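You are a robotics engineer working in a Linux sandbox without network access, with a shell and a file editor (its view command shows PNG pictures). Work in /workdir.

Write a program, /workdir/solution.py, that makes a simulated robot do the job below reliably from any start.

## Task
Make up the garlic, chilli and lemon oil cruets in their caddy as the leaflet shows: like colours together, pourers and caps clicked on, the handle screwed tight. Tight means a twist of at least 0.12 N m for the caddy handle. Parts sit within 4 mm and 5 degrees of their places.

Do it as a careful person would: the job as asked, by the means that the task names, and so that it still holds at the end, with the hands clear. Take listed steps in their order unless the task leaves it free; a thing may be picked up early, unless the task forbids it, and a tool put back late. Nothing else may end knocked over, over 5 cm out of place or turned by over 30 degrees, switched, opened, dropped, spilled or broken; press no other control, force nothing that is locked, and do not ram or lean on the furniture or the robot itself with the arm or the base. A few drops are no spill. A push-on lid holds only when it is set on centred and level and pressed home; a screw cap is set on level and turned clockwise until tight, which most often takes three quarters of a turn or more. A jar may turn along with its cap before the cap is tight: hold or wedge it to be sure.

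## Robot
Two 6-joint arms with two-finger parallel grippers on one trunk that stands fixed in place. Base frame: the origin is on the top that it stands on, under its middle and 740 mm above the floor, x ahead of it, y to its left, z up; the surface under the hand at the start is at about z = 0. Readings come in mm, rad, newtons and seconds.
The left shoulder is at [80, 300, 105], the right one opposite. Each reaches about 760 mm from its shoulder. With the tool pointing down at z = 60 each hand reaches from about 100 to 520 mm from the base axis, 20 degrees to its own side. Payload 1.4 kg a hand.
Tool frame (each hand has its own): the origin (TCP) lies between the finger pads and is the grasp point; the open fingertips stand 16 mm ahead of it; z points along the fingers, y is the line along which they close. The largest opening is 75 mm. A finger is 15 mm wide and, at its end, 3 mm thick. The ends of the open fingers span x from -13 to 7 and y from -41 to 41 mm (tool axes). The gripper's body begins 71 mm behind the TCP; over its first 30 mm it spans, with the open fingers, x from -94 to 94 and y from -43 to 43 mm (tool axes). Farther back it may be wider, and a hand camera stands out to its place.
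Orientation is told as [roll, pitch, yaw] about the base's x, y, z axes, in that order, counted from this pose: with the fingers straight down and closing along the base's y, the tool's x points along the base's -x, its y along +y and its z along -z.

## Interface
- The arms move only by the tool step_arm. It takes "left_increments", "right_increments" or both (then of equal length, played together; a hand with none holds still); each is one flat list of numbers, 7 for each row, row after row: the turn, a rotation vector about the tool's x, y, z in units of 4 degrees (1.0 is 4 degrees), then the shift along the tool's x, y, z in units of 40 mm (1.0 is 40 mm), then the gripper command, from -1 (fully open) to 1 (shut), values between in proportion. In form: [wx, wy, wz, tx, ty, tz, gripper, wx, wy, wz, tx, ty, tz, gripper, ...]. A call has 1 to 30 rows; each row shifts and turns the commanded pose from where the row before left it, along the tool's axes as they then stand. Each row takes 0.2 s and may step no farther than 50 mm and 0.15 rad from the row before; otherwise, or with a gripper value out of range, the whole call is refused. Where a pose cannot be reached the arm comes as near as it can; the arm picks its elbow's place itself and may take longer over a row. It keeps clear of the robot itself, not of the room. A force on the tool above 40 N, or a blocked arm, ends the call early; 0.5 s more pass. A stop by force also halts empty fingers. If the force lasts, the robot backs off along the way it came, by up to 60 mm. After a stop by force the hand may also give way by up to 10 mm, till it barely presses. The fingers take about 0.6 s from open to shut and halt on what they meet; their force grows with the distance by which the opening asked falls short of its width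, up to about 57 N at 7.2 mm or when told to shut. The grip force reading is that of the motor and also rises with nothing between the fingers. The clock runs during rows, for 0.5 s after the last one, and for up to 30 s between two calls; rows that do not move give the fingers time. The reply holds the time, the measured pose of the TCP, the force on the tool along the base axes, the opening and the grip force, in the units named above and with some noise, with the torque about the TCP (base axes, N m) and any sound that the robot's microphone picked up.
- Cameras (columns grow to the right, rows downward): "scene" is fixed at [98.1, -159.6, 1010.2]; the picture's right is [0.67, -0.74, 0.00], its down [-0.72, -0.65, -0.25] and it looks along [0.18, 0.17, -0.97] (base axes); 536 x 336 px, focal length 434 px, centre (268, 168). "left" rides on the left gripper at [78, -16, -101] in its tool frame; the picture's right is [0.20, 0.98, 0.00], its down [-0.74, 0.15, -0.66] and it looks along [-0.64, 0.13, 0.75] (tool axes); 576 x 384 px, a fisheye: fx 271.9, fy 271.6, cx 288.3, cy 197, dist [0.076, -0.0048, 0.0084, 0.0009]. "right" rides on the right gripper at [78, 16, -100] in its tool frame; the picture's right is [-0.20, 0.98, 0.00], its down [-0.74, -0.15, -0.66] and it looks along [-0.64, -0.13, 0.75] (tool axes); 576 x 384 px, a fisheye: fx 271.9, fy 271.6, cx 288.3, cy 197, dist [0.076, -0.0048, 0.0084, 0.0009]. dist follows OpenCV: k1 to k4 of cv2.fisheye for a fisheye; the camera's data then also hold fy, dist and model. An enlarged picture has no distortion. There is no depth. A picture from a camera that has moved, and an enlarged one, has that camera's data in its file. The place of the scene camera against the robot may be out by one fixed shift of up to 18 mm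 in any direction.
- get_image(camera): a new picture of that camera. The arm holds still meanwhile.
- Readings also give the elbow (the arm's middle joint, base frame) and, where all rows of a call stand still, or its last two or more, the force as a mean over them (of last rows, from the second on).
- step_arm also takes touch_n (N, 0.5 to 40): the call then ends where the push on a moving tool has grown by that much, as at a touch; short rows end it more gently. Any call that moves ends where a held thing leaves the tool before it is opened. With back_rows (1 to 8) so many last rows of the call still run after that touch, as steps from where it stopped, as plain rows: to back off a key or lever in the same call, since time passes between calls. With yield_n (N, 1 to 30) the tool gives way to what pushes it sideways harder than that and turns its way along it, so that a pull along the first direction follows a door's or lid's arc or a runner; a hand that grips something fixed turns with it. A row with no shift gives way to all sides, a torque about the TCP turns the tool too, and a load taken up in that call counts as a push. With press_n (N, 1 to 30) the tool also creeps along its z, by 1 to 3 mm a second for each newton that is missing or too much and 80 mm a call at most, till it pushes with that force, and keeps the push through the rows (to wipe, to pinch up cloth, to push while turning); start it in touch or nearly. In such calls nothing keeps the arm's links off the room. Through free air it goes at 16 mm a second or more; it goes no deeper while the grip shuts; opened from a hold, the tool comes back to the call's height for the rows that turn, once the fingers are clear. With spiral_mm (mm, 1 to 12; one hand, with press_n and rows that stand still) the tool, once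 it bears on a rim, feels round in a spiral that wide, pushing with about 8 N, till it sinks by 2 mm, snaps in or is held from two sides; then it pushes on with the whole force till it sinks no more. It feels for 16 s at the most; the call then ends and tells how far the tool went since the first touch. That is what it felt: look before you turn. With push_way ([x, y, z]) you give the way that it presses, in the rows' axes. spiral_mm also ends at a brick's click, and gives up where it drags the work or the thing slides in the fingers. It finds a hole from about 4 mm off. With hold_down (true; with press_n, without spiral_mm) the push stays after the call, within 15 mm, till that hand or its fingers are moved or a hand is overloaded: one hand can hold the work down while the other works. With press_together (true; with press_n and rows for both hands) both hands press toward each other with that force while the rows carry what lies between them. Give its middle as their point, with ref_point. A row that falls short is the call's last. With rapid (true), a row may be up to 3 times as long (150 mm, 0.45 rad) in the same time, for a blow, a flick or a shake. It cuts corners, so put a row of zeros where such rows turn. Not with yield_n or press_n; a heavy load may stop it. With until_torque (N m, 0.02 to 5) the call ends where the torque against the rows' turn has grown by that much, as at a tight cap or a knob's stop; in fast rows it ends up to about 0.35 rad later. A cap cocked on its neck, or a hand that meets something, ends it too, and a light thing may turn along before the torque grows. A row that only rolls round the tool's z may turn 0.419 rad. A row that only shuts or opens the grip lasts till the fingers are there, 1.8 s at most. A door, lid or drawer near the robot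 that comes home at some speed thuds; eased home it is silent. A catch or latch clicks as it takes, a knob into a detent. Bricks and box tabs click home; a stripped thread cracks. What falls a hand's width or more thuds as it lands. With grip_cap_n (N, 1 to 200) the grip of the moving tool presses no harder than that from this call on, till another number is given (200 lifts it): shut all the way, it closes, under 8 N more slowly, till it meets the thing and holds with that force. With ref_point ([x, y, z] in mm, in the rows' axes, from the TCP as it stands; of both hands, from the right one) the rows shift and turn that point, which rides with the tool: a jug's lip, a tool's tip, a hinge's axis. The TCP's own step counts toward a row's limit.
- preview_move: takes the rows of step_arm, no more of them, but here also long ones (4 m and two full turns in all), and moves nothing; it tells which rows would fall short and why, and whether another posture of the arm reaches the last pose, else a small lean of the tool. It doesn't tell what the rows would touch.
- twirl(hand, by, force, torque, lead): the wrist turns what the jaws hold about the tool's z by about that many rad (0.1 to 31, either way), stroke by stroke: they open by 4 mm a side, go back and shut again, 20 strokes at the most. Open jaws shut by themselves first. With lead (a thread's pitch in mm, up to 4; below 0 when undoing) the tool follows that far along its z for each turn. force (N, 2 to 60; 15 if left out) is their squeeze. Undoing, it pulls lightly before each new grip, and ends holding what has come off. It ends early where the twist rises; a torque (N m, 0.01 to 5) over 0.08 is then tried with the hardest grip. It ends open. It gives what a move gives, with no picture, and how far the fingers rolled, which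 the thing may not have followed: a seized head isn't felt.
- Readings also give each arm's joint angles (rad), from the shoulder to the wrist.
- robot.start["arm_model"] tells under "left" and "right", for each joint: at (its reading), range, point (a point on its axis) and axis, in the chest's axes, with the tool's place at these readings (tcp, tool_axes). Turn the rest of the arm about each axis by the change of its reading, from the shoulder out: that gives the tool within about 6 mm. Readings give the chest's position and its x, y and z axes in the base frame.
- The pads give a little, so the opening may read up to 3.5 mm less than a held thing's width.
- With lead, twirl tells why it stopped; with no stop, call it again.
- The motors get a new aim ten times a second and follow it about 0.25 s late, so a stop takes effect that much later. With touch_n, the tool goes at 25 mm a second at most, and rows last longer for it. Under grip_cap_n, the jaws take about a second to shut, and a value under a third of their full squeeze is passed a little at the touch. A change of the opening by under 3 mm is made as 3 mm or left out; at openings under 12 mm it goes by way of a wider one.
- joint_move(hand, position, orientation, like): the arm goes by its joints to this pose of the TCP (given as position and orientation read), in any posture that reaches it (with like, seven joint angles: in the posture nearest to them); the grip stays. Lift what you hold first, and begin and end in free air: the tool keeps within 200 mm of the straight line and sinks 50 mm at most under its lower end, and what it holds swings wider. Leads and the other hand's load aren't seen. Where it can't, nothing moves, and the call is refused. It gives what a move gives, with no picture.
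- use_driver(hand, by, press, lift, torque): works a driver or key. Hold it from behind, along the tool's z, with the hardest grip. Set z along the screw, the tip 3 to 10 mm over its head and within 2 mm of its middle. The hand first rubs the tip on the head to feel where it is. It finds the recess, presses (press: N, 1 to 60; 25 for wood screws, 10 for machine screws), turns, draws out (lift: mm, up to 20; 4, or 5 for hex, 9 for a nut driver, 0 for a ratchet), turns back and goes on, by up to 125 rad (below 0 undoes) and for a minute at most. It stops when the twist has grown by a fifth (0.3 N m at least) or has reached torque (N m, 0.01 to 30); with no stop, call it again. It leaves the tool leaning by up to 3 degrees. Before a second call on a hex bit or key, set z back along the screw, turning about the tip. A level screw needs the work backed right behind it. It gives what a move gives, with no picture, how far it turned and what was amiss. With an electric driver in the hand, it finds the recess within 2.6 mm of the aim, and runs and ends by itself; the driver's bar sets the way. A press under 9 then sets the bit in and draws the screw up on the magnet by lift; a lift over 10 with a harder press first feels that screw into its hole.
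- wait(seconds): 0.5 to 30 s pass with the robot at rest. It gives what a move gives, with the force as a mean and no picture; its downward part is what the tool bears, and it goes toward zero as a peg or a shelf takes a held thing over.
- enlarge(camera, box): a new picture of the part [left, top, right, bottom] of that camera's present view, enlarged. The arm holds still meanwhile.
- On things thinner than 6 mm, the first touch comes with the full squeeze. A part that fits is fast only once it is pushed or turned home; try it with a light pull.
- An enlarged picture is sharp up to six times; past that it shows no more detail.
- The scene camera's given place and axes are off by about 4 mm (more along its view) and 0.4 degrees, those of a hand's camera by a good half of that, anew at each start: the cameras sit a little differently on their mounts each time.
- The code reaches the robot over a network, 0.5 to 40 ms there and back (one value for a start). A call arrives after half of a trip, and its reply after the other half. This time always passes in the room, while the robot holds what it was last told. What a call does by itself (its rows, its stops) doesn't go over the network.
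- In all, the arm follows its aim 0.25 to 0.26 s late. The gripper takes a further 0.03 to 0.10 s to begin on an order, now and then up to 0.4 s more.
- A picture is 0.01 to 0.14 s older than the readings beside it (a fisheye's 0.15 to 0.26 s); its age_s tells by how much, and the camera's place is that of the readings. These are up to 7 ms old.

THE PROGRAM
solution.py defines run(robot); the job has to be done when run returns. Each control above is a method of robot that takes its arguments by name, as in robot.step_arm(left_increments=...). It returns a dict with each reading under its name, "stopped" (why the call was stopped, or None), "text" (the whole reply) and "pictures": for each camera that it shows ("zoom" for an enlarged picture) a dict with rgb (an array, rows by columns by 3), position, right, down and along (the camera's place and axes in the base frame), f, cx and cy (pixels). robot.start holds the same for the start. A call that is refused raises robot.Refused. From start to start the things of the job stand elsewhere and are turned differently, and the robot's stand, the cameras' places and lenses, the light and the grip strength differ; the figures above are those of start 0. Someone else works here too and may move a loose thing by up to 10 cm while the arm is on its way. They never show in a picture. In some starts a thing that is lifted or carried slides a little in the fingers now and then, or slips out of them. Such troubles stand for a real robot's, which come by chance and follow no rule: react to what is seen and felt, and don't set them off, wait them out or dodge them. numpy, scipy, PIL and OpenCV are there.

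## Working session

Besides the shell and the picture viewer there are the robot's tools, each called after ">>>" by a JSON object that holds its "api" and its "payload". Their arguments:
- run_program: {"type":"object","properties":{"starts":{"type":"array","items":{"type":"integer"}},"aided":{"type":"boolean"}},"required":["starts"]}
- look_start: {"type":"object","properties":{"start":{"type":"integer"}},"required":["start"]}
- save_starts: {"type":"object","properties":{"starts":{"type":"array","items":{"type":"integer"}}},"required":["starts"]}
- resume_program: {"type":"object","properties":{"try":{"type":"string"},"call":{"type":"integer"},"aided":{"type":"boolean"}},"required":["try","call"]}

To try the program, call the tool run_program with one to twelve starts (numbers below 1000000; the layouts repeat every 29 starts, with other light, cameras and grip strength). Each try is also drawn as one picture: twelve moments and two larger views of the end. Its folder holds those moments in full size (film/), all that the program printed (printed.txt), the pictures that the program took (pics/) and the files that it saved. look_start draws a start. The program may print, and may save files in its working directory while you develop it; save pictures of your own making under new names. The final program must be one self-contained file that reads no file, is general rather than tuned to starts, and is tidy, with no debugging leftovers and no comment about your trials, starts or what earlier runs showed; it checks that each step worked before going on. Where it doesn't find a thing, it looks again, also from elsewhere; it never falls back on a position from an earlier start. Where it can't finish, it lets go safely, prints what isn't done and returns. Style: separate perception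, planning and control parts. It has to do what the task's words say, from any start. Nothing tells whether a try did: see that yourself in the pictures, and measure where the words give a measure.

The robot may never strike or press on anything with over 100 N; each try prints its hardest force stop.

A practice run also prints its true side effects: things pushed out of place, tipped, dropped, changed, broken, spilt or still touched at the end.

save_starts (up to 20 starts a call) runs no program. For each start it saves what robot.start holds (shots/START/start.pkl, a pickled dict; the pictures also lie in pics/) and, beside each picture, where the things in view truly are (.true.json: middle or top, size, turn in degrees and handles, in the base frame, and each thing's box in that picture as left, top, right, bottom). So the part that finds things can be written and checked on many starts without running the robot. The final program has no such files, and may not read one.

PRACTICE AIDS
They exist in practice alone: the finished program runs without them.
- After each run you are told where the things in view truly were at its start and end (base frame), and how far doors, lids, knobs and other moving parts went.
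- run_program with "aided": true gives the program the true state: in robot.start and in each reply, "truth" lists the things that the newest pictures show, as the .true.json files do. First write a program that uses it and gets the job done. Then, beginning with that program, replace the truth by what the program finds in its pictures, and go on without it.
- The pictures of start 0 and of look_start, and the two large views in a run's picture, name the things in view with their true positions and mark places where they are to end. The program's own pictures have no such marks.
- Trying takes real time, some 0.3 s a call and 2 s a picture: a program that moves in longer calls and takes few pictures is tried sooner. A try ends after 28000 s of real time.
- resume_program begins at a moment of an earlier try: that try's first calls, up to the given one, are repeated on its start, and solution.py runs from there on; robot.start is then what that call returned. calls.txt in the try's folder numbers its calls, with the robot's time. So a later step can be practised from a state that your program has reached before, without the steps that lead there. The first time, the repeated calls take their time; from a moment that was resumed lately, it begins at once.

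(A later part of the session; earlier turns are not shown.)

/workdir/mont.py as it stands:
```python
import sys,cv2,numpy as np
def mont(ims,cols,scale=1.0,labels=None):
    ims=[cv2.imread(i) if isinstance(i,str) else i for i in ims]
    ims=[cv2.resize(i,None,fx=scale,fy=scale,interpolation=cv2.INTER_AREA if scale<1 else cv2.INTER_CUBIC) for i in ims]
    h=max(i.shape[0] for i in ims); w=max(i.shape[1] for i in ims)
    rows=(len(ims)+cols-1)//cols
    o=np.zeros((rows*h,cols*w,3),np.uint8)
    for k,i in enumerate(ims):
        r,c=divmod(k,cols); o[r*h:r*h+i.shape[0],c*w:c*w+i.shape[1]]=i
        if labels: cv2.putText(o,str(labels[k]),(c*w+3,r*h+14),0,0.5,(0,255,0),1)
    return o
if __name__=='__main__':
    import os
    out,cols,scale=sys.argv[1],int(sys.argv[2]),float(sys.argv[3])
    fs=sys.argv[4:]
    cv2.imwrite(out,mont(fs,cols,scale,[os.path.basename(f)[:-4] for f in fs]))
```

View /workdir/view/a.png

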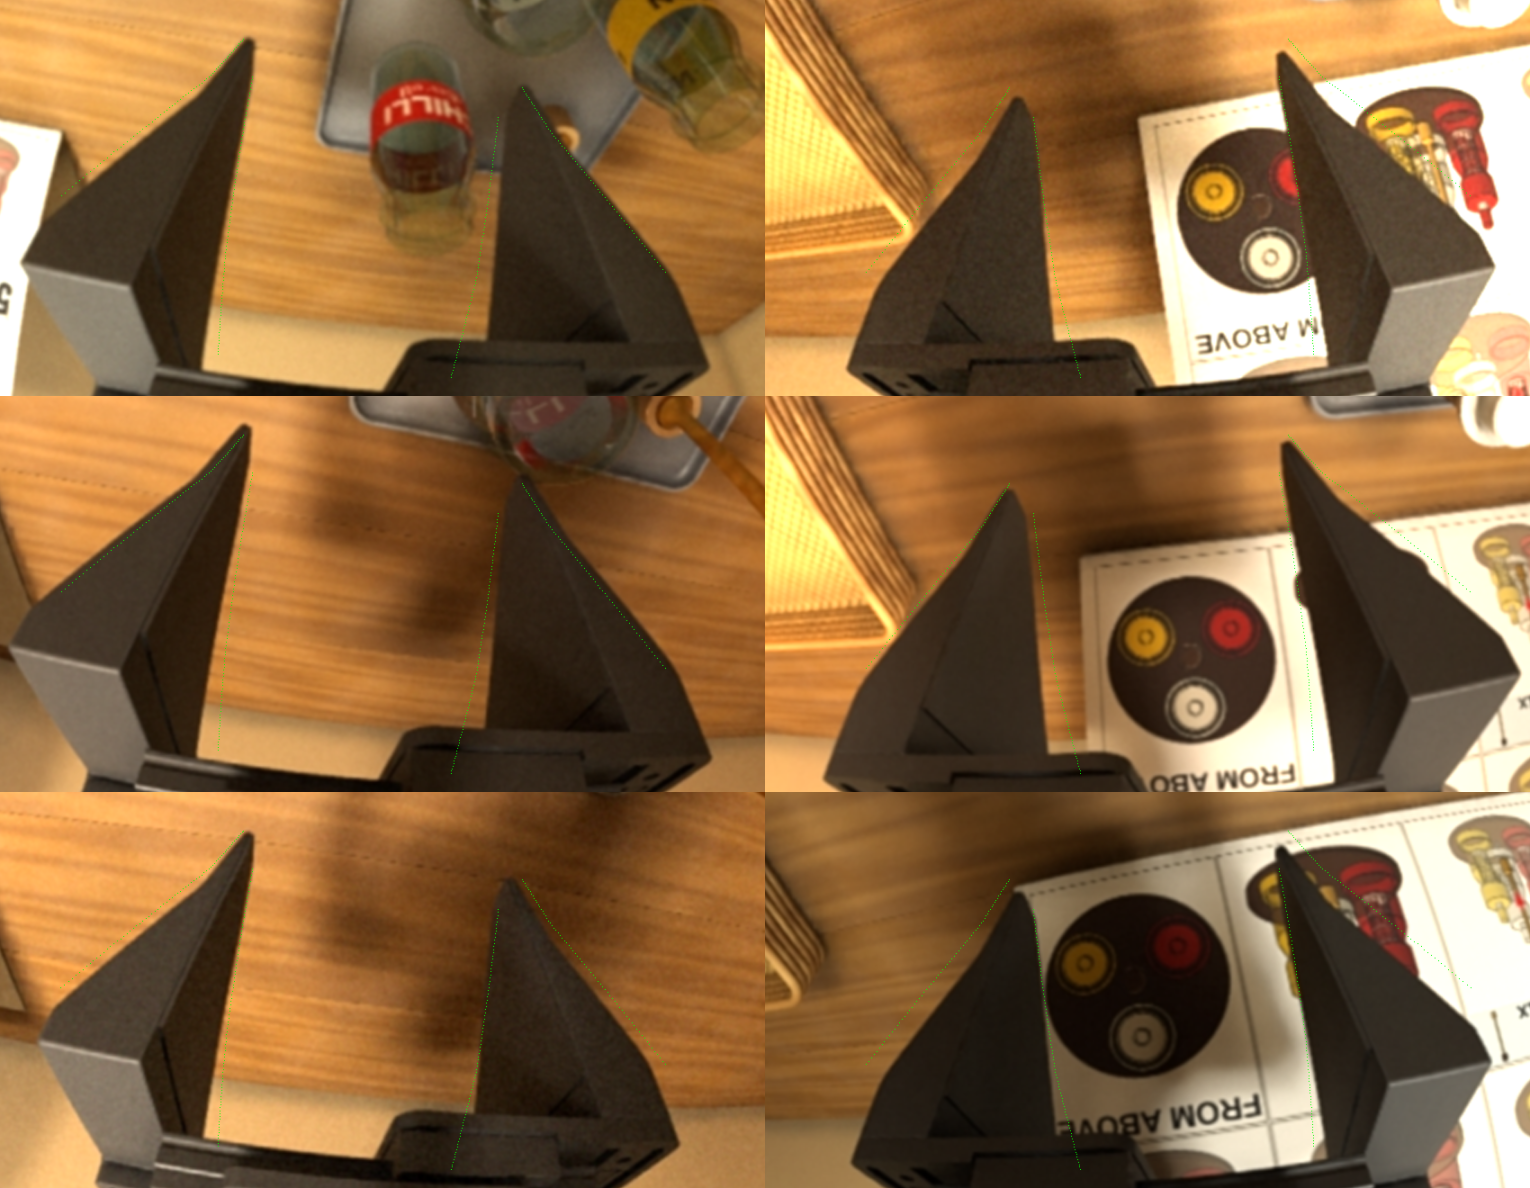

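```bash
cd /workdir && ls -la && wc -l src/*.py *.py
```

```text
total 132
drwxr-xr-x  9 agent agent  4096 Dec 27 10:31 .
drwxr-xr-x 22 root  root   4096 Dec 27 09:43 ..
drwxr-xr-x  2 agent agent  4096 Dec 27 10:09 __pycache__
-rw-r--r--  1 agent agent 16058 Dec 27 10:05 cal0.pkl
-rw-r--r--  1 agent agent  5493 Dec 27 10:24 cal0.py
-rw-r--r--  1 agent agent 16606 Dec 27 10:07 cal1.pkl
-rw-r--r--  1 agent agent  1882 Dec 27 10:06 cal1.py
-rw-r--r--  1 agent agent  2008 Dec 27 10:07 cal2.py
-rw-r--r--  1 agent agent  1428 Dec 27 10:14 colstat.py
-rw-r--r--  1 agent agent  1155 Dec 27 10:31 fingercal.py
-rw-r--r--  1 agent agent  1913 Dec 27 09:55 kin.py
-rw-r--r--  1 agent agent   801 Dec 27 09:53 mont.py
drwxr-xr-x  2 agent agent  4096 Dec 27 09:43 pics
-rw-r--r--  1 agent agent  2309 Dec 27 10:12 rect.py
-rw-r--r--  1 agent agent  2016 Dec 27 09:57 rig.py
drwxr-xr-x  8 agent agent  4096 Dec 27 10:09 runs
drwxr-xr-x 71 agent agent  4096 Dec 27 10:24 shots
-rw-r--r--  1 agent agent   408 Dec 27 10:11 showlog.py
-rw-r--r--  1 agent agent  2499 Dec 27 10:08 solution.py
drwxr-xr-x  2 agent agent  4096 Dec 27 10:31 src
drwxr-xr-x  3 agent agent  4096 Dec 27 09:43 start0
drwxr-xr-x  2 agent agent  4096 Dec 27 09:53 view
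-rw-r--r--  1 agent agent  4688 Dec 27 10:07 vis0.py
  282 src/a_model.py
  309 src/b_see.py
  106 cal0.py
   32 cal1.py
   38 cal2.py
   22 colstat.py
   22 fingercal.py
   44 kin.py
   16 mont.py
   32 rect.py
   38 rig.py
    7 showlog.py
   33 solution.py
   78 vis0.py
 1059 total
```

```bash
cd /workdir && cat src/a_model.py
```

```text
"""Makes up three oil cruets in their caddy, in the order of the leaflet.

The program has five parts: models of the robot and of the parts, perception,
planning, control, and the job itself. Lengths are in mm, angles in rad, and a
pose is a 4 x 4 matrix in the base frame unless its name says otherwise.
"""
import itertools
import math
from collections import namedtuple

import cv2
import numpy as np
from scipy.spatial import ConvexHull

# ======================================================================
# Models: geometry
# ======================================================================

DEG = math.pi / 180
UP = np.array([0.0, 0.0, 1.0])
TOOL_DOWN = np.diag([-1.0, 1.0, -1.0])


def norm(v):
    return float(np.linalg.norm(v))


def unit(v):
    return v / (np.linalg.norm(v, axis=-1, keepdims=True) + 1e-12)


def ramp(x, low, high):
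    return np.clip((x - low) / (high - low), 0, 1)


def wrap(angle):
    return (angle + math.pi) % (2 * math.pi) - math.pi


def level(heading):
    """The level unit vector with this heading."""
    return np.array([math.cos(heading), math.sin(heading), 0.0])


def heading_of(v):
    return math.atan2(v[1], v[0])


def rot(vector):
    return cv2.Rodrigues(np.array(vector, float))[0]


def rot_vector(matrix):
    skew = (matrix - matrix.T)[[2, 0, 1], [1, 2, 0]] / 2
    cos = (np.trace(matrix) - 1) / 2
    if cos < -0.9:
        return cv2.Rodrigues(np.ascontiguousarray(matrix))[0].ravel()
    return unit(skew) * math.atan2(norm(skew), cos)


def rot_onto(a, b):
    """The least rotation that takes direction a to direction b."""
    axis = np.cross(a, b)
    if norm(axis) < 1e-9:
        axis = np.cross(a, [0.6, 0.8, 0.0])
    return rot(unit(axis) * math.atan2(norm(np.cross(a, b)), np.dot(a, b)))


def pose(position=(0, 0, 0), rotation=None):
    out = np.eye(4)
    out[:3, 3] = position
    if rotation is not None:
        out[:3, :3] = rotation
    return out


def inverse(p):
    return pose(-p[:3, :3].T @ p[:3, 3], p[:3, :3].T)


def apply(p, points):
    return np.asarray(points, float) @ p[:3, :3].T + p[:3, 3]


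def shifted(p, shift):
    return pose(p[:3, 3] + shift, p[:3, :3])


def turned(p, vector, about):
    """The pose p turned by a rotation vector about a point."""
    r = rot(vector)
    return pose(about - r @ about, r) @ p


def motion(twist):
    """The small motion with this shift (first three) and turn (last three)."""
    return pose(twist[:3], rot(twist[3:]))


def twist_of(p):
    return np.r_[p[:3, 3], rot_vector(p[:3, :3])]


def adjoint(p):
    """Takes twists from the frame p to the frame that p is given in."""
    out = np.zeros((6, 6))
    out[:3, :3] = out[3:, 3:] = p[:3, :3]
    out[:3, 3:] = np.cross(p[:3, 3], p[:3, :3].T).T
    return out


def lean_of(p):
    """How far the z axis of a pose is from upright."""
    return math.acos(np.clip(p[2, 2], -1, 1))


def tool_rotation(heading, tilt):
    """Fingers down with the camera behind, then tilted forward to the heading."""
    return rot(UP * heading) @ rot([0, -tilt, 0]) @ TOOL_DOWN


# ======================================================================
# Models: the robot
# ======================================================================

SIDES = ("left", "right")
MOVING_JOINTS = [0, 1, 3, 4, 5, 6]
MAX_OPENING = 75.0
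FINGERTIP = 16.0

# The two edges of a finger that its camera sees against the background, from
# the tip back: x, distance outward from the pad's face, z (tool axes).
FINGER_BACK = np.array([(-5.5, 0, 16), (-21, 0, 0), (-41, 0, -20), (-72, 0, -40)])
FINGER_FRONT = np.array([(6.5, 3, 16), (6.5, 7, -4), (6.5, 15, -24), (6.5, 25, -48)])


class Kinematics:
    """An arm as its motors reckon it: a base turn, three pitch joints, a side tilt, a roll."""

    SHOULDER_OUT, UPPER_ARM, FOREARM, WRIST_DROP = 20.0, 264.0, np.array([245.0, 0, 60.0]), 74.0
    WRIST_IN_TOOL = np.array([-44.0, 0.0, -166.3])
    LINK_KG = (1.2, 0.9, 0.6, 1.0)

    def __init__(self, start, side):
        model = start["arm_model"][side]
        self.limits = np.array(model["range"])[MOVING_JOINTS]
        self.base = np.array([*model["point"][0][:2], start["chest position"][2]])
        self.hand = math.copysign(1, model["axis"][0][2])

    def chain(self, q):
        """The tool's pose, a point on each joint's axis, and these axes."""
        frame = rot(UP * self.hand * q[0])
        across = frame[:, 1]
        shoulder = self.base + self.SHOULDER_OUT * frame[:, 0]
        elbow = shoulder + frame @ rot([0, q[1], 0]) @ (self.UPPER_ARM * UP)
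        pitch = elbow + frame @ rot([0, q[1] + q[2] - math.pi / 2, 0]) @ self.FOREARM
        frame = frame @ rot([0, q[1] + q[2] + q[3] - math.pi, 0])
        wrist = pitch - self.WRIST_DROP * frame[:, 2]
        side_axis = -self.hand * frame[:, 0]
        frame = rot(side_axis * (q[4] - math.pi / 2)) @ frame
        roll_axis = -self.hand * frame[:, 2]
        frame = rot(roll_axis * q[5]) @ frame @ TOOL_DOWN
        tool = pose(wrist - frame @ self.WRIST_IN_TOOL, frame)
        points = np.array([self.base, shoulder, elbow, pitch, wrist, wrist])
        axes = np.array([self.hand * UP, across, across, across, side_axis, roll_axis])
        return tool, points, axes

    def solve(self, tool):
        """Joint angles for a tool pose, whatever their limits; None beyond the arm's length."""
        wrist = apply(tool, self.WRIST_IN_TOOL) - self.base
        turn = heading_of(wrist)
        m = rot(-UP * turn) @ tool[:3, :3] @ TOOL_DOWN
        pitch = math.atan2(m[0, 2], m[2, 2])
        out = math.hypot(*wrist[:2]) - self.SHOULDER_OUT + self.WRIST_DROP * math.sin(pitch)
        high = wrist[2] + self.WRIST_DROP * math.cos(pitch)
        span, upper, fore = math.hypot(out, high), self.UPPER_ARM, norm(self.FOREARM)
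        bend = (span ** 2 - upper ** 2 - fore ** 2) / (2 * upper * fore)
        if abs(bend) >= 1:
            return None
        bend = math.acos(bend)
        shoulder = math.atan2(out, high) - math.atan2(
            fore * math.sin(bend), upper + fore * math.cos(bend))
        elbow = bend + math.atan2(self.FOREARM[2], self.FOREARM[0])
        return np.array([self.hand * turn, shoulder, elbow, pitch + math.pi - shoulder - elbow,
                         math.pi / 2 + self.hand * math.asin(np.clip(m[1, 2], -1, 1)),
                         -self.hand * math.atan2(m[1, 0], m[1, 1])])

    def joint_twists(self, q):
        """The twist (base frame) that each joint gives the tool, as columns."""
        _, points, axes = self.chain(q)
        return np.vstack([np.cross(points, axes).T, axes.T])

    def weight_torques(self, q):
        """Roughly what the arm's own weight loads each joint with, in N m."""
        tool, points, axes = self.chain(q)
        middles = [*(points[1:4] + points[2:5]) / 2, apply(tool, [-35, 0, -100])]
        torques = np.zeros(6)
        for middle, kg, joints in zip(middles, self.LINK_KG, (2, 3, 4, 6)):
            arm = middle - points[:joints]
            torques[:joints] += 0.00981 * kg * (
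                arm[:, 0] * axes[:joints, 1] - arm[:, 1] * axes[:joints, 0])
        return torques


# ======================================================================
# Models: the parts
# ======================================================================

PLAIN, WHITE, RED, YELLOW, OWN = range(5)
COLOURS = {WHITE: "white", RED: "red", YELLOW: "yellow"}
TRAY_FLOOR = 4.0
CADDY_FLOOR = 14.0
RING_SPREAD = 52.0
STUD_TOP = 26.0


class Lathe:
    """A surface of revolution about an upright axis.

    profile: (radius, height) corners, going outward, up, then inward.
    tint: its colour, one for all faces or one for each.
    creases: the corners that show as an edge even where both faces are seen.
    trust: how much its edges count in a fit.
    """

    def __init__(self, profile, tint=PLAIN, creases=(), trust=1.0, opaque=True, at=(0, 0, 0)):
        self.profile = np.array(profile, float)
        self.tints = np.broadcast_to(tint, len(profile) - 1)
        self.creases, self.trust, self.opaque = creases, trust, opaque
        self.at = np.array(at, float)


def ring_place(colour):
    """The middle of a ring's floor in the caddy's frame."""
    return RING_SPREAD * level(120 * DEG * (colour - WHITE)) + CADDY_FLOOR * UP


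RING = [(29, 0), (31.5, 0), (31.5, 15.3), (30.8, 16), (27.5, 16), (26.8, 15.3), (26.8, 0), (29, 0)]
SHAPES = {
    "caddy": [
        Lathe([(0, 2), (88, 2), (88, 12), (86, 14), (0, 14)], trust=0.4),
        Lathe([(0, 14), (3, 14), (3, 25), (2, STUD_TOP), (0, STUD_TOP)]),
        *[Lathe(RING, colour, at=ring_place(colour)) for colour in COLOURS]],
    "cruet": [
        Lathe([(26, 55), (26, 40), (26.2, 40), (26.2, 70), (26, 70), (26, 55)],
              (PLAIN, OWN, OWN, OWN, PLAIN), creases=(2, 3)),
        Lathe([(0, 0), (24, 0), (26, 2), (26, 39), (25.9, 39)], trust=0.3, opaque=False),
        Lathe([(26, 74), (19, 92), (19, 100), (22, 100), (22, 103), (19, 103), (19, 114),
               (18, 115), (0, 115)], trust=0.3, opaque=False)],
    "infuser": [
        Lathe([(0, 85), (18, 85), (18, 88), (12.5, 88), (12.5, 98), (11.5, 99), (0, 99)],
              OWN, creases=(2, 4)),
        Lathe([(0, 0), (14, 0), (14, 85), (0, 85)], trust=0.0)],
    "pourer": [
        Lathe([(0, 0), (23.5, 0), (23.5, 29), (21.5, 31), (0, 31)], OWN, creases=(2,)),
        Lathe([(7, 31), (7, 41.7), (4, 41.7), (4, 57), (3, 58), (0, 58)], trust=0.5)],
    "cap": [
        Lathe([(0, 19), (4.5, 19), (4.5, 0), (8, 0), (8, 19.2), (5.2, 22), (0, 22)], OWN)],
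    "handle": [
        Lathe([(0, 0), (7, 0), (7, 20), (4, 24), (4, 190), (7, 190), (14, 196), (14, 214),
               (10, 220), (0, 220)])],
    "infuser stand": [
        Lathe([(0, 0), (20, 0), (20, 21.5), (16, 21.5), (16, 1), (0, 1)], creases=(2,))],
    "handle stand": [
        Lathe([(0, 0), (13, 0), (13, 20), (8.5, 20), (8.5, 1), (0, 1)], creases=(2,))],
}

# The room that each kind of thing takes up, as cylinders: radius, foot, top.
BULK = {
    "caddy": [(88, 0, 14), (84, 14, 30)],
    "cruet": [(26, 0, 78), (22.5, 78, 115)],
    "infuser": [(14, 0, 85), (18, 85, 99)],
    "pourer": [(23.5, 0, 31), (7, 31, 58)],
    "cap": [(8, 0, 22)],
    "handle": [(7, 0, 24), (4, 24, 190), (14, 190, 220)],
    "infuser stand": [(20, 0, 21.5)],
    "handle stand": [(13, 0, 20)],
}


def height_of(kind):
    return BULK[kind][-1][2]
```

```bash
cd /workdir && cat src/b_see.py; cat fingercal.py; cat rig.py
```

```text
# ======================================================================
# Perception: pictures
# ======================================================================

WOOD_CHROMA = np.array([0.36, 0.59])


def sample(image, uv):
    """The image's values at these (column, row) places; uv has three axes."""
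    uv = uv.astype(np.float32)
    values = cv2.remap(image, uv[..., 0], uv[..., 1], cv2.INTER_LINEAR,
                       borderMode=cv2.BORDER_REPLICATE)
    return values.reshape(*uv.shape[:2], -1)


def chroma(image):
    """Log red over green, log green over blue, and log brightness."""
    log = np.log(image + 6)
    return np.dstack([log[..., 0] - log[..., 1], log[..., 1] - log[..., 2], log[..., 1]])


def wood_colour(rgb):
    """The chroma of the table top, which fills most of the upper half of a hand's view."""
    values = chroma(rgb[10:190, 20:-20].astype(np.float32)).reshape(-1, 3)
    near = np.linalg.norm(values[:, :2] - WOOD_CHROMA, axis=1) < 0.25
    return np.median(values[near], axis=0) if near.sum() > 2000 else np.r_[WOOD_CHROMA, 4.4]


class Picture:
    """One picture with its lens, and the maps of colour and edge direction drawn from it."""

    def __init__(self, data, wood):
        self.image = cv2.GaussianBlur(data["rgb"].astype(np.float32), (0, 0), 0.7)
        self.size = np.array(data["rgb"].shape[1::-1])
        self.focal = np.array([data["f"], data.get("fy", data["f"])])
        self.centre = np.array([data["cx"], data["cy"]]) - 0.5
        self.fisheye = np.array(data["dist"]) if data.get("model") == "fisheye" else None
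        axes = np.array([data["right"], data["down"], data["along"]]).T
        self.given_pose = pose(data["position"], rot(cv2.Rodrigues(axes)[0]))
        self.wood = wood
        self._maps = {}

    def project(self, points):
        """Pixels of points given in the camera's frame."""
        xy, z = points[..., :2], points[..., 2:]
        if self.fisheye is None:
            return xy / np.maximum(z, 1e-3) * self.focal + self.centre
        radius = np.hypot(xy[..., :1], xy[..., 1:]) + 1e-9
        angle = np.minimum(np.arctan2(radius, z), 1.5)
        bent = angle * np.polyval([*self.fisheye[::-1], 1], angle ** 2)
        return xy * (bent / radius) * self.focal + self.centre

    def pixel_rates(self, points):
        """How the pixel of each point moves with the point: n x 2 x 3."""
        steps = self.project(points[:, None] + 0.05 * np.eye(3)) - self.project(points)[:, None]
        return steps.transpose(0, 2, 1) / 0.05

    def holds(self, uv, margin=3):
        return np.all((uv > margin) & (uv < self.size - 1 - margin), axis=-1)

    def maps(self, blur):
        """Colour classes (plain, white, red, yellow) and edge direction at about this blur."""
        octave = max(0, round(2 * math.log2(blur / 0.7)))
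        if octave not in self._maps:
            blur = 0.7 * 2 ** (octave / 2)
            values = chroma(cv2.GaussianBlur(self.image, (0, 0), 0.6 * blur))
            values -= (self.wood - np.r_[WOOD_CHROMA, 0]).astype(np.float32)
            a, b, light = cv2.split(values)
            tints = np.dstack([np.zeros_like(a),
                               ramp(np.hypot(a, b), 0.52, 0.32) * ramp(light, -0.7, 0.9),
                               ramp(a - 1.3 * b, 0.12, 0.35), ramp(b - 2 * a, 0.15, 0.45)])
            values = cv2.GaussianBlur(values * np.float32([1, 0.7, 0.6]), (0, 0), 0.5 * blur)
            dx, dy = (cv2.Sobel(values, -1, *order) * (blur / 8) for order in ((1, 0), (0, 1)))
            xx, xy, yy = (cv2.GaussianBlur((p * q).sum(axis=2), (0, 0), 0.6 * blur)
                          for p, q in ((dx, dx), (dx, dy), (dy, dy)))
            ways = np.dstack([xx - yy, 2 * xy]) / (xx + yy + 0.025 ** 2)[..., None]
            self._maps[octave] = tints, ways
        return self._maps[octave]


# ======================================================================
# Perception: the outline that a thing should show
# ======================================================================

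# Points on edges in a thing's frame, with the edge's direction, the way out of
# the thing (zero at a crease), the colour inside and the weight of each.
Outline = namedtuple("Outline", "points along outward tints trust")


def subset(outline, chosen):
    return Outline(*(field[chosen] for field in outline))


def joined(outlines):
    return Outline(*(np.concatenate(fields) for fields in zip(*outlines)))


def lathe_outline(lathe, eye, spacing):
    """The rims and sides of a lathe as seen from eye, hidden or not."""
    eye = eye - lathe.at
    reach, bearing = math.hypot(*eye[:2]) + 1e-9, heading_of(eye)
    corners = lathe.profile
    runs = np.diff(corners, axis=0)
    normals = unit(runs[:, ::-1] * [1, -1])
    rows = [np.zeros((0, 9))]

    def add(angles, place, along, outward, tints):
        columns = np.broadcast_arrays(angles, *place, *along, *outward, tints)
        rows.append(np.column_stack(columns))

    for i in range(1, len(corners) - 1):
        radius, height = corners[i]
        count = max(12, int(2 * math.pi * radius / spacing))
        angles = np.arange(count) * 2 * math.pi / count
        before, after = (n[0] * (reach * np.cos(angles) - radius) + n[1] * (eye[2] - height) > 0
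                         for n in normals[i - 1:i + 1])
        tints = np.where(before, lathe.tints[i - 1], lathe.tints[i])
        if runs[i - 1] @ normals[i] > 0:
            rim = before != after
            add(angles[rim], corners[i], (1, 0, 0), normals[i - 1] + normals[i], tints[rim])
        if i in lathe.creases:
            add(angles[before & after], corners[i], (1, 0, 0), (0, 0), tints[before & after])
    for corner, run, normal, tint in zip(corners, runs, normals, lathe.tints):
        if normal[0] < 0.2 or norm(run) < 2.5:
            continue
        cos = (corner[0] - normal[1] * (eye[2] - corner[1]) / normal[0]) / reach
        if abs(cos) < 1:
            count = max(1, int(norm(run) / spacing))
            places = corner + (np.arange(count)[:, None] + 0.5) / count * run
            for angle in (-math.acos(cos), math.acos(cos)):
                add(angle, places.T, (0, *unit(run)), normal, tint)
    angle, radius, height, a_round, a_out, a_up, o_out, o_up, tints = np.vstack(rows).T
    out = np.column_stack([np.cos(angle + bearing), np.sin(angle + bearing), 0 * angle])

    def vectors(outward, upward):
        return out * outward[:, None] + UP * upward[:, None]

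    return Outline(vectors(radius, height) + lathe.at,
                   vectors(a_out, a_up) + np.cross(UP, out) * a_round[:, None],
                   vectors(o_out, o_up), tints.astype(int), np.full(len(angle), lathe.trust))


def lathe_hides(lathe, eye, points, skin):
    """Which of the points lie behind the lathe by more than skin, seen from eye."""
    rays = points - eye
    far = np.linalg.norm(rays, axis=1)[:, None]
    (x, y, z), (dx, dy, dz) = eye - lathe.at, (rays / far).T[:, :, None]
    (r0, z0), (r1, z1) = lathe.profile[:-1].T, lathe.profile[1:].T
    flat = z0 == z1
    slope = (r1 - r0) / np.where(flat, 1, z1 - z0)
    wide = r0 + slope * (z - z0)
    a = dx ** 2 + dy ** 2 - (slope * dz) ** 2 + 1e-12
    b = x * dx + y * dy - wide * slope * dz
    square = b ** 2 - a * (x ** 2 + y ** 2 - wide ** 2)
    t = (z0 - z) / (dz + 1e-12)
    across = np.hypot(x + t * dx, y + t * dy)
    hit = flat & (t > 0) & (t < far - skin) & ((across - r0) * (across - r1) < 0)
    for sign in (-1, 1):
        t = (sign * np.sqrt(np.abs(square)) - b) / a
        hit |= ((square > 0) & (t > 0) & (t < far - skin)
                & ((z + t * dz - z0) * (z + t * dz - z1) < 0))
    return hit.any(axis=1)


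def block_hides(planes, eye, points, swell):
    """Which points lie behind a convex block, given by its faces and swollen by so much."""
    start = planes[:, :3] @ eye + planes[:, 3] - swell
    rate = (points - eye) @ planes[:, :3].T
    t = -start / (rate + 1e-12)
    enter = np.where(rate < 0, t, 0).max(axis=1)
    return enter < np.minimum(np.where(rate >= 0, t, 1).min(axis=1), 1)


FINGER_BLOCK = ConvexHull(np.vstack([
    FINGER_BACK, FINGER_FRONT, [(6.5, 0, 16), (6.5, 0, -60), (6.5, 25, -60), (-85, 0, -60),
                                (-85, 25, -60)]])).equations
PALM_BLOCK = ConvexHull(list(itertools.product((-90, 12), (-64, 64), (-59, -82)))).equations


def gripper_hides(opening, eye, points):
    """Which points the gripper hides from its own camera; all in the tool's frame."""
    hidden = block_hides(PALM_BLOCK, eye, points, 1.0)
    for mirror in ([1, 1, 1], [1, -1, 1]):
        shift = np.array([0, opening / 2, 0])
        hidden |= block_hides(FINGER_BLOCK, eye * mirror - shift, points * mirror - shift, 0.6)
    return hidden


def finger_outline(opening, spacing):
    """The outline of both fingers in the tool's frame."""
    pieces = []
    for edge, outward in ((FINGER_BACK, (-1, -1, 1)), (FINGER_FRONT, (0, 1, 0))):
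        for a, b in zip(edge[:-1], edge[1:]):
            count = int(norm(b - a) / spacing) + 1
            points = a + (np.arange(count)[:, None] + 0.5) / count * (b - a) + [0, opening / 2, 0]
            for mirror in ([1, 1, 1], [1, -1, 1]):
                along, out = (np.tile(unit(np.multiply(v, mirror)), (count, 1))
                              for v in (b - a, outward))
                pieces.append(Outline(points * mirror, along, out,
                                      np.full(count, PLAIN), np.ones(count)))
    return joined(pieces)


# ======================================================================
# Perception: matching an outline to a picture
# ======================================================================

# A thing's pose in the camera's frame, what the picture tells about a twist of
# that pose (information matrix and vector), and how well the outline matched.
Fit = namedtuple("Fit", "pose information pull matched tinted count")


def edge_pixels(picture, seen_pose, outline):
    """Pixels of an outline, its outward normals there, and the pixels' rates of motion."""
    points = apply(seen_pose, outline.points)
    rates = picture.pixel_rates(points) @ seen_pose[:3, :3]
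    along, outward = (np.einsum("nij,nj->ni", rates, v) for v in (outline.along, outline.outward))
    normals = unit(along[:, ::-1] * [1, -1])
    normals[(normals * outward).sum(axis=1) < 0] *= -1
    return picture.project(points), normals, rates


def pixels_per_mm(picture, seen_pose, outline):
    middle = apply(seen_pose, outline.points.mean(axis=0))
    return norm(picture.pixel_rates(middle[None])) / math.sqrt(2)


def shift_scores(picture, seen_pose, outline, shifts, step):
    """How well the outline's edges and colours match after each shift (camera frame)."""
    scale = pixels_per_mm(picture, seen_pose, outline)
    tints, ways = picture.maps(max(1.0, 0.55 * step * scale))
    _, normals, _ = edge_pixels(picture, seen_pose, outline)
    uv = picture.project(apply(seen_pose, outline.points) + shifts[:, None])
    weights = outline.trust * picture.holds(uv)
    doubled = np.column_stack([normals[:, 0] ** 2 - normals[:, 1] ** 2, 2 * normals.prod(axis=1)])
    edges = ((sample(ways, uv) * doubled).sum(axis=2) * weights).sum(axis=1) / outline.trust.sum()
    tinted = np.flatnonzero(outline.tints)
    if len(tinted) < 4:
        return edges
    inset = normals[tinted] * max(1.5, 1.7 * scale) * outline.outward[tinted].any(axis=1)[:, None]
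    inside, outside = (sample(tints, uv[:, tinted] + way)[:, np.arange(len(tinted)),
                                                          outline.tints[tinted]]
                       for way in (-inset, 2 * inset))
    colour = ((inside - 0.4 * outside) * weights[:, tinted]).mean(axis=1)
    return 0.6 * edges + 0.5 * colour


def edge_candidates(picture, uv, normals, outline, reach, inset):
    """Edges along each normal: their distances, their merits, and the colour inside them."""
    offsets = np.arange(-reach - inset, reach + inset + 0.1, 0.5)
    places = uv[:, None] + offsets[:, None] * normals[:, None]
    beside = (normals[:, ::-1] * [1, -1])[:, None]
    values = sum(sample(picture.image, places + k * beside) for k in (-1.2, 0, 1.2)) / 3
    tint = sample(picture.maps(0.7)[0], places)[np.arange(len(uv)), :, outline.tints]
    pad = int(2 * inset)
    slope = np.linalg.norm(values[:, 2:] - values[:, :-2], axis=2)
    low, mid, high = (slope[:, pad - 1 + k:len(offsets) - pad - 1 + k] for k in (-1, 0, 1))
    distances = offsets[pad:-pad] + 0.25 * np.clip(
        (low - high) / (low - 2 * mid + high - 1e-9), -2, 2)
    merits = ((mid >= low) & (mid > high)) * mid ** 2 / (mid ** 2 + 7.0 ** 2)
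    inside, outside = tint[:, :-2 * pad], tint[:, 2 * pad:]
    vivid = ((outline.tints > WHITE) & outline.outward.any(axis=1))[:, None]
    merits *= np.where(vivid, (0.15 + 0.85 * inside) * (1 - 0.6 * outside), 1)
    return distances, merits, inside


def fit_outline(picture, seen_pose, outline_at, spread, slack_mm, start):
    """Draws an outline onto the picture's edges.

    outline_at gives the outline for a pose in the camera's frame, spread is the
    covariance of a twist of seen_pose, and the search begins at the pose start
    and looks slack_mm to either side of each edge. A seventh unknown takes up
    a swelling or shrinking of the whole outline by blur or glare.
    """
    prior = np.linalg.inv(np.block([[spread, np.zeros((6, 1))], [np.zeros(6), 0.25 ** 2]]))
    state = np.r_[twist_of(inverse(seen_pose) @ start), 0.0]
    for stage in (1.0, 0.6, 0.3):
        now = seen_pose @ motion(state[:6])
        outline = outline_at(now)
        if len(outline.points) < 12:
            return None
        scale = pixels_per_mm(picture, now, outline)
        fine = max(0.55, 0.22 * scale)
        reach = math.ceil(max(3 * fine, stage * slack_mm * scale))
        uv, normals, rates = edge_pixels(picture, now, outline)
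        distances, merits, inside = edge_candidates(
            picture, uv, normals, outline, reach, max(2, round(0.8 * scale)))
        push = np.einsum("ni,nij->nj", normals, rates)
        jacobian = np.column_stack([push, np.cross(outline.points, push),
                                    outline.outward.any(axis=1)])
        origin, rows = np.r_[state[:6], 0.0], np.arange(len(uv))
        for width in np.geomspace(max(0.6 * reach, fine), max(0.25 * reach, fine), 6):
            misses = distances - (jacobian @ (state - origin))[:, None]
            weights = merits / (1 + (misses / width) ** 2) ** 2
            best = weights.argmax(axis=1)
            weights = weights[rows, best] * outline.trust / fine ** 2
            information = jacobian.T @ (jacobian * weights[:, None])
            pull = jacobian.T @ (weights * distances[rows, best]) + information @ origin
            state = np.linalg.solve(information + prior, pull)
    near = np.abs(misses[rows, best]) < 1.6 * fine
    matched = np.average(near * ramp(merits[rows, best], 0.03, 0.2), weights=outline.trust)
    tinted = [inside[rows, best][outline.tints == colour].mean() / (0.5 if colour == WHITE else 1)
              for colour in COLOURS if (outline.tints == colour).sum() >= 4]
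    swell = information[:6, 6] / (information[6, 6] + prior[6, 6])
    return Fit(seen_pose @ motion(state[:6]),
               information[:6, :6] - np.outer(swell, information[6, :6]),
               pull[:6] - swell * pull[6], matched, min(tinted, default=1.0), len(uv))
import pickle,sys
exec(open('src/a_model.py').read()+open('src/b_see.py').read())
from kin import read_pose
np.set_printoptions(precision=2,suppress=True,linewidth=200)
data=[]
for s in range(69):
    S=pickle.load(open(f'shots/{s}/start.pkl','rb'))
    for h in SIDES:
        p=S['pictures'][h];pic=Picture(p,wood_colour(p['rgb']));data.append([h,pic,None,S[h+'_width']])
        if s<3:
            K=Kinematics(S,h);T=read_pose(S,h);q=K.solve(T);print(q-np.array(S[h+'_joint angles'])[MOVING_JOINTS],np.abs(K.chain(q)[0]-T).max())
from scipy.spatial.transform import Rotation as Rot
NOM={'left':pose([78.05,-16.15,-100.95],rot(np.radians([-34.36,-27.95,74.7]))),'right':pose([78.05,16.15,-100.95],rot(np.radians([-29.5,-36.24,96.81])))}
import cv2
from mont import mont
ims=[]
for k in(0,1,2,3,4,5):
    h,pic,_,w=data[k];o=finger_outline(w,1);uv=pic.project(apply(inverse(NOM[h]),o.points))
    im=cv2.resize(np.clip(pic.image[...,::-1]*1.5,0,255).astype(np.uint8),None,fx=2,fy=2,interpolation=cv2.INTER_CUBIC)
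    for p in (uv*2+.5).astype(int): im[p[1],p[0]]=(0,255,0)
    ims.append(im[240:680,150:1000])
cv2.imwrite('view/a.png',mont(ims,2,0.9))
import pickle,time,numpy as np
from kin import *
np.set_printoptions(precision=3,suppress=True,linewidth=200)
class Rig:
    def __init__(s,robot):
        s.r=robot;s.last=robot.start;s.log=[]
        s.ch={h:Chain(robot.start,h) for h in('left','right')}
        s.cmd={h:read_pose(robot.start,h) for h in('left','right')}
        s.grip={h:-1. for h in('left','right')}
        s.start=robot.start
    def q(s,h): return np.array(s.last[h+'_joint angles'])[J]
    def pose(s,h): return read_pose(s.last,h)
    def go(s,h,*Ts,step=30,rot=0.1,settle=1,**k):
        P=[s.cmd[h]]
        for T in Ts:
            a=P[-1];w=logm(a[:3,:3].T@T[:3,:3]);d=T[:3,3]-a[:3,3]
            n=max(1,int(np.ceil(max(np.linalg.norm(d)/step,np.linalg.norm(w)/rot))))
            P+=[T_of(a[:3,:3]@rv(w*i/n),a[:3,3]+d*i/n) for i in range(1,n+1)]
        q,e=s.ch[h].ik(P[-1],s.q(h))
        if e>1: print('UNREACH',h,P[-1][:3,3],e,q)
        P+=[P[-1]]*settle
        while len(P)>1:
            s.last=s.r.step_arm(**{h+'_increments':rows_between(P[:31],s.grip[h])},**k)
            P=P[30:]
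            if s.last['stopped']: print('STOP',s.last['stopped']);break
        s.cmd[h]=Ts[-1] if Ts else s.cmd[h]
        M=s.pose(h)
        print(h,'t',s.last['t'],'cmd',s.cmd[h][:3,3],'err',M[:3,3]-s.cmd[h][:3,3],np.degrees(logm(M[:3,:3]@s.cmd[h][:3,:3].T)).round(1),'F',s.last[h+'_ft_force'],'w',s.last[h+'_width'])
        s.log.append(dict(kind='move',h=h,cmd=s.cmd[h],read={a:b for a,b in s.last.items() if a!='pictures'}))
    def pic(s,cam,box=None,tag=''):
        r=s.r.get_image(camera=cam) if box is None else s.r.enlarge(camera=cam,box=box)
        p=list(r['pictures'].values())[0]
        s.log.append(dict(kind='pic',cam=cam,box=box,pic=p,tag=tag,grip=dict(s.grip),read={a:b for a,b in s.last.items() if a!='pictures'}))
        return p
    def save(s):
        pickle.dump(dict(start=s.start,log=s.log),open('log.pkl','wb'))
def az_of(h,p):
    return np.degrees(np.arctan2(p[1]-(300 if h=='left' else -300),p[0]-60))
```

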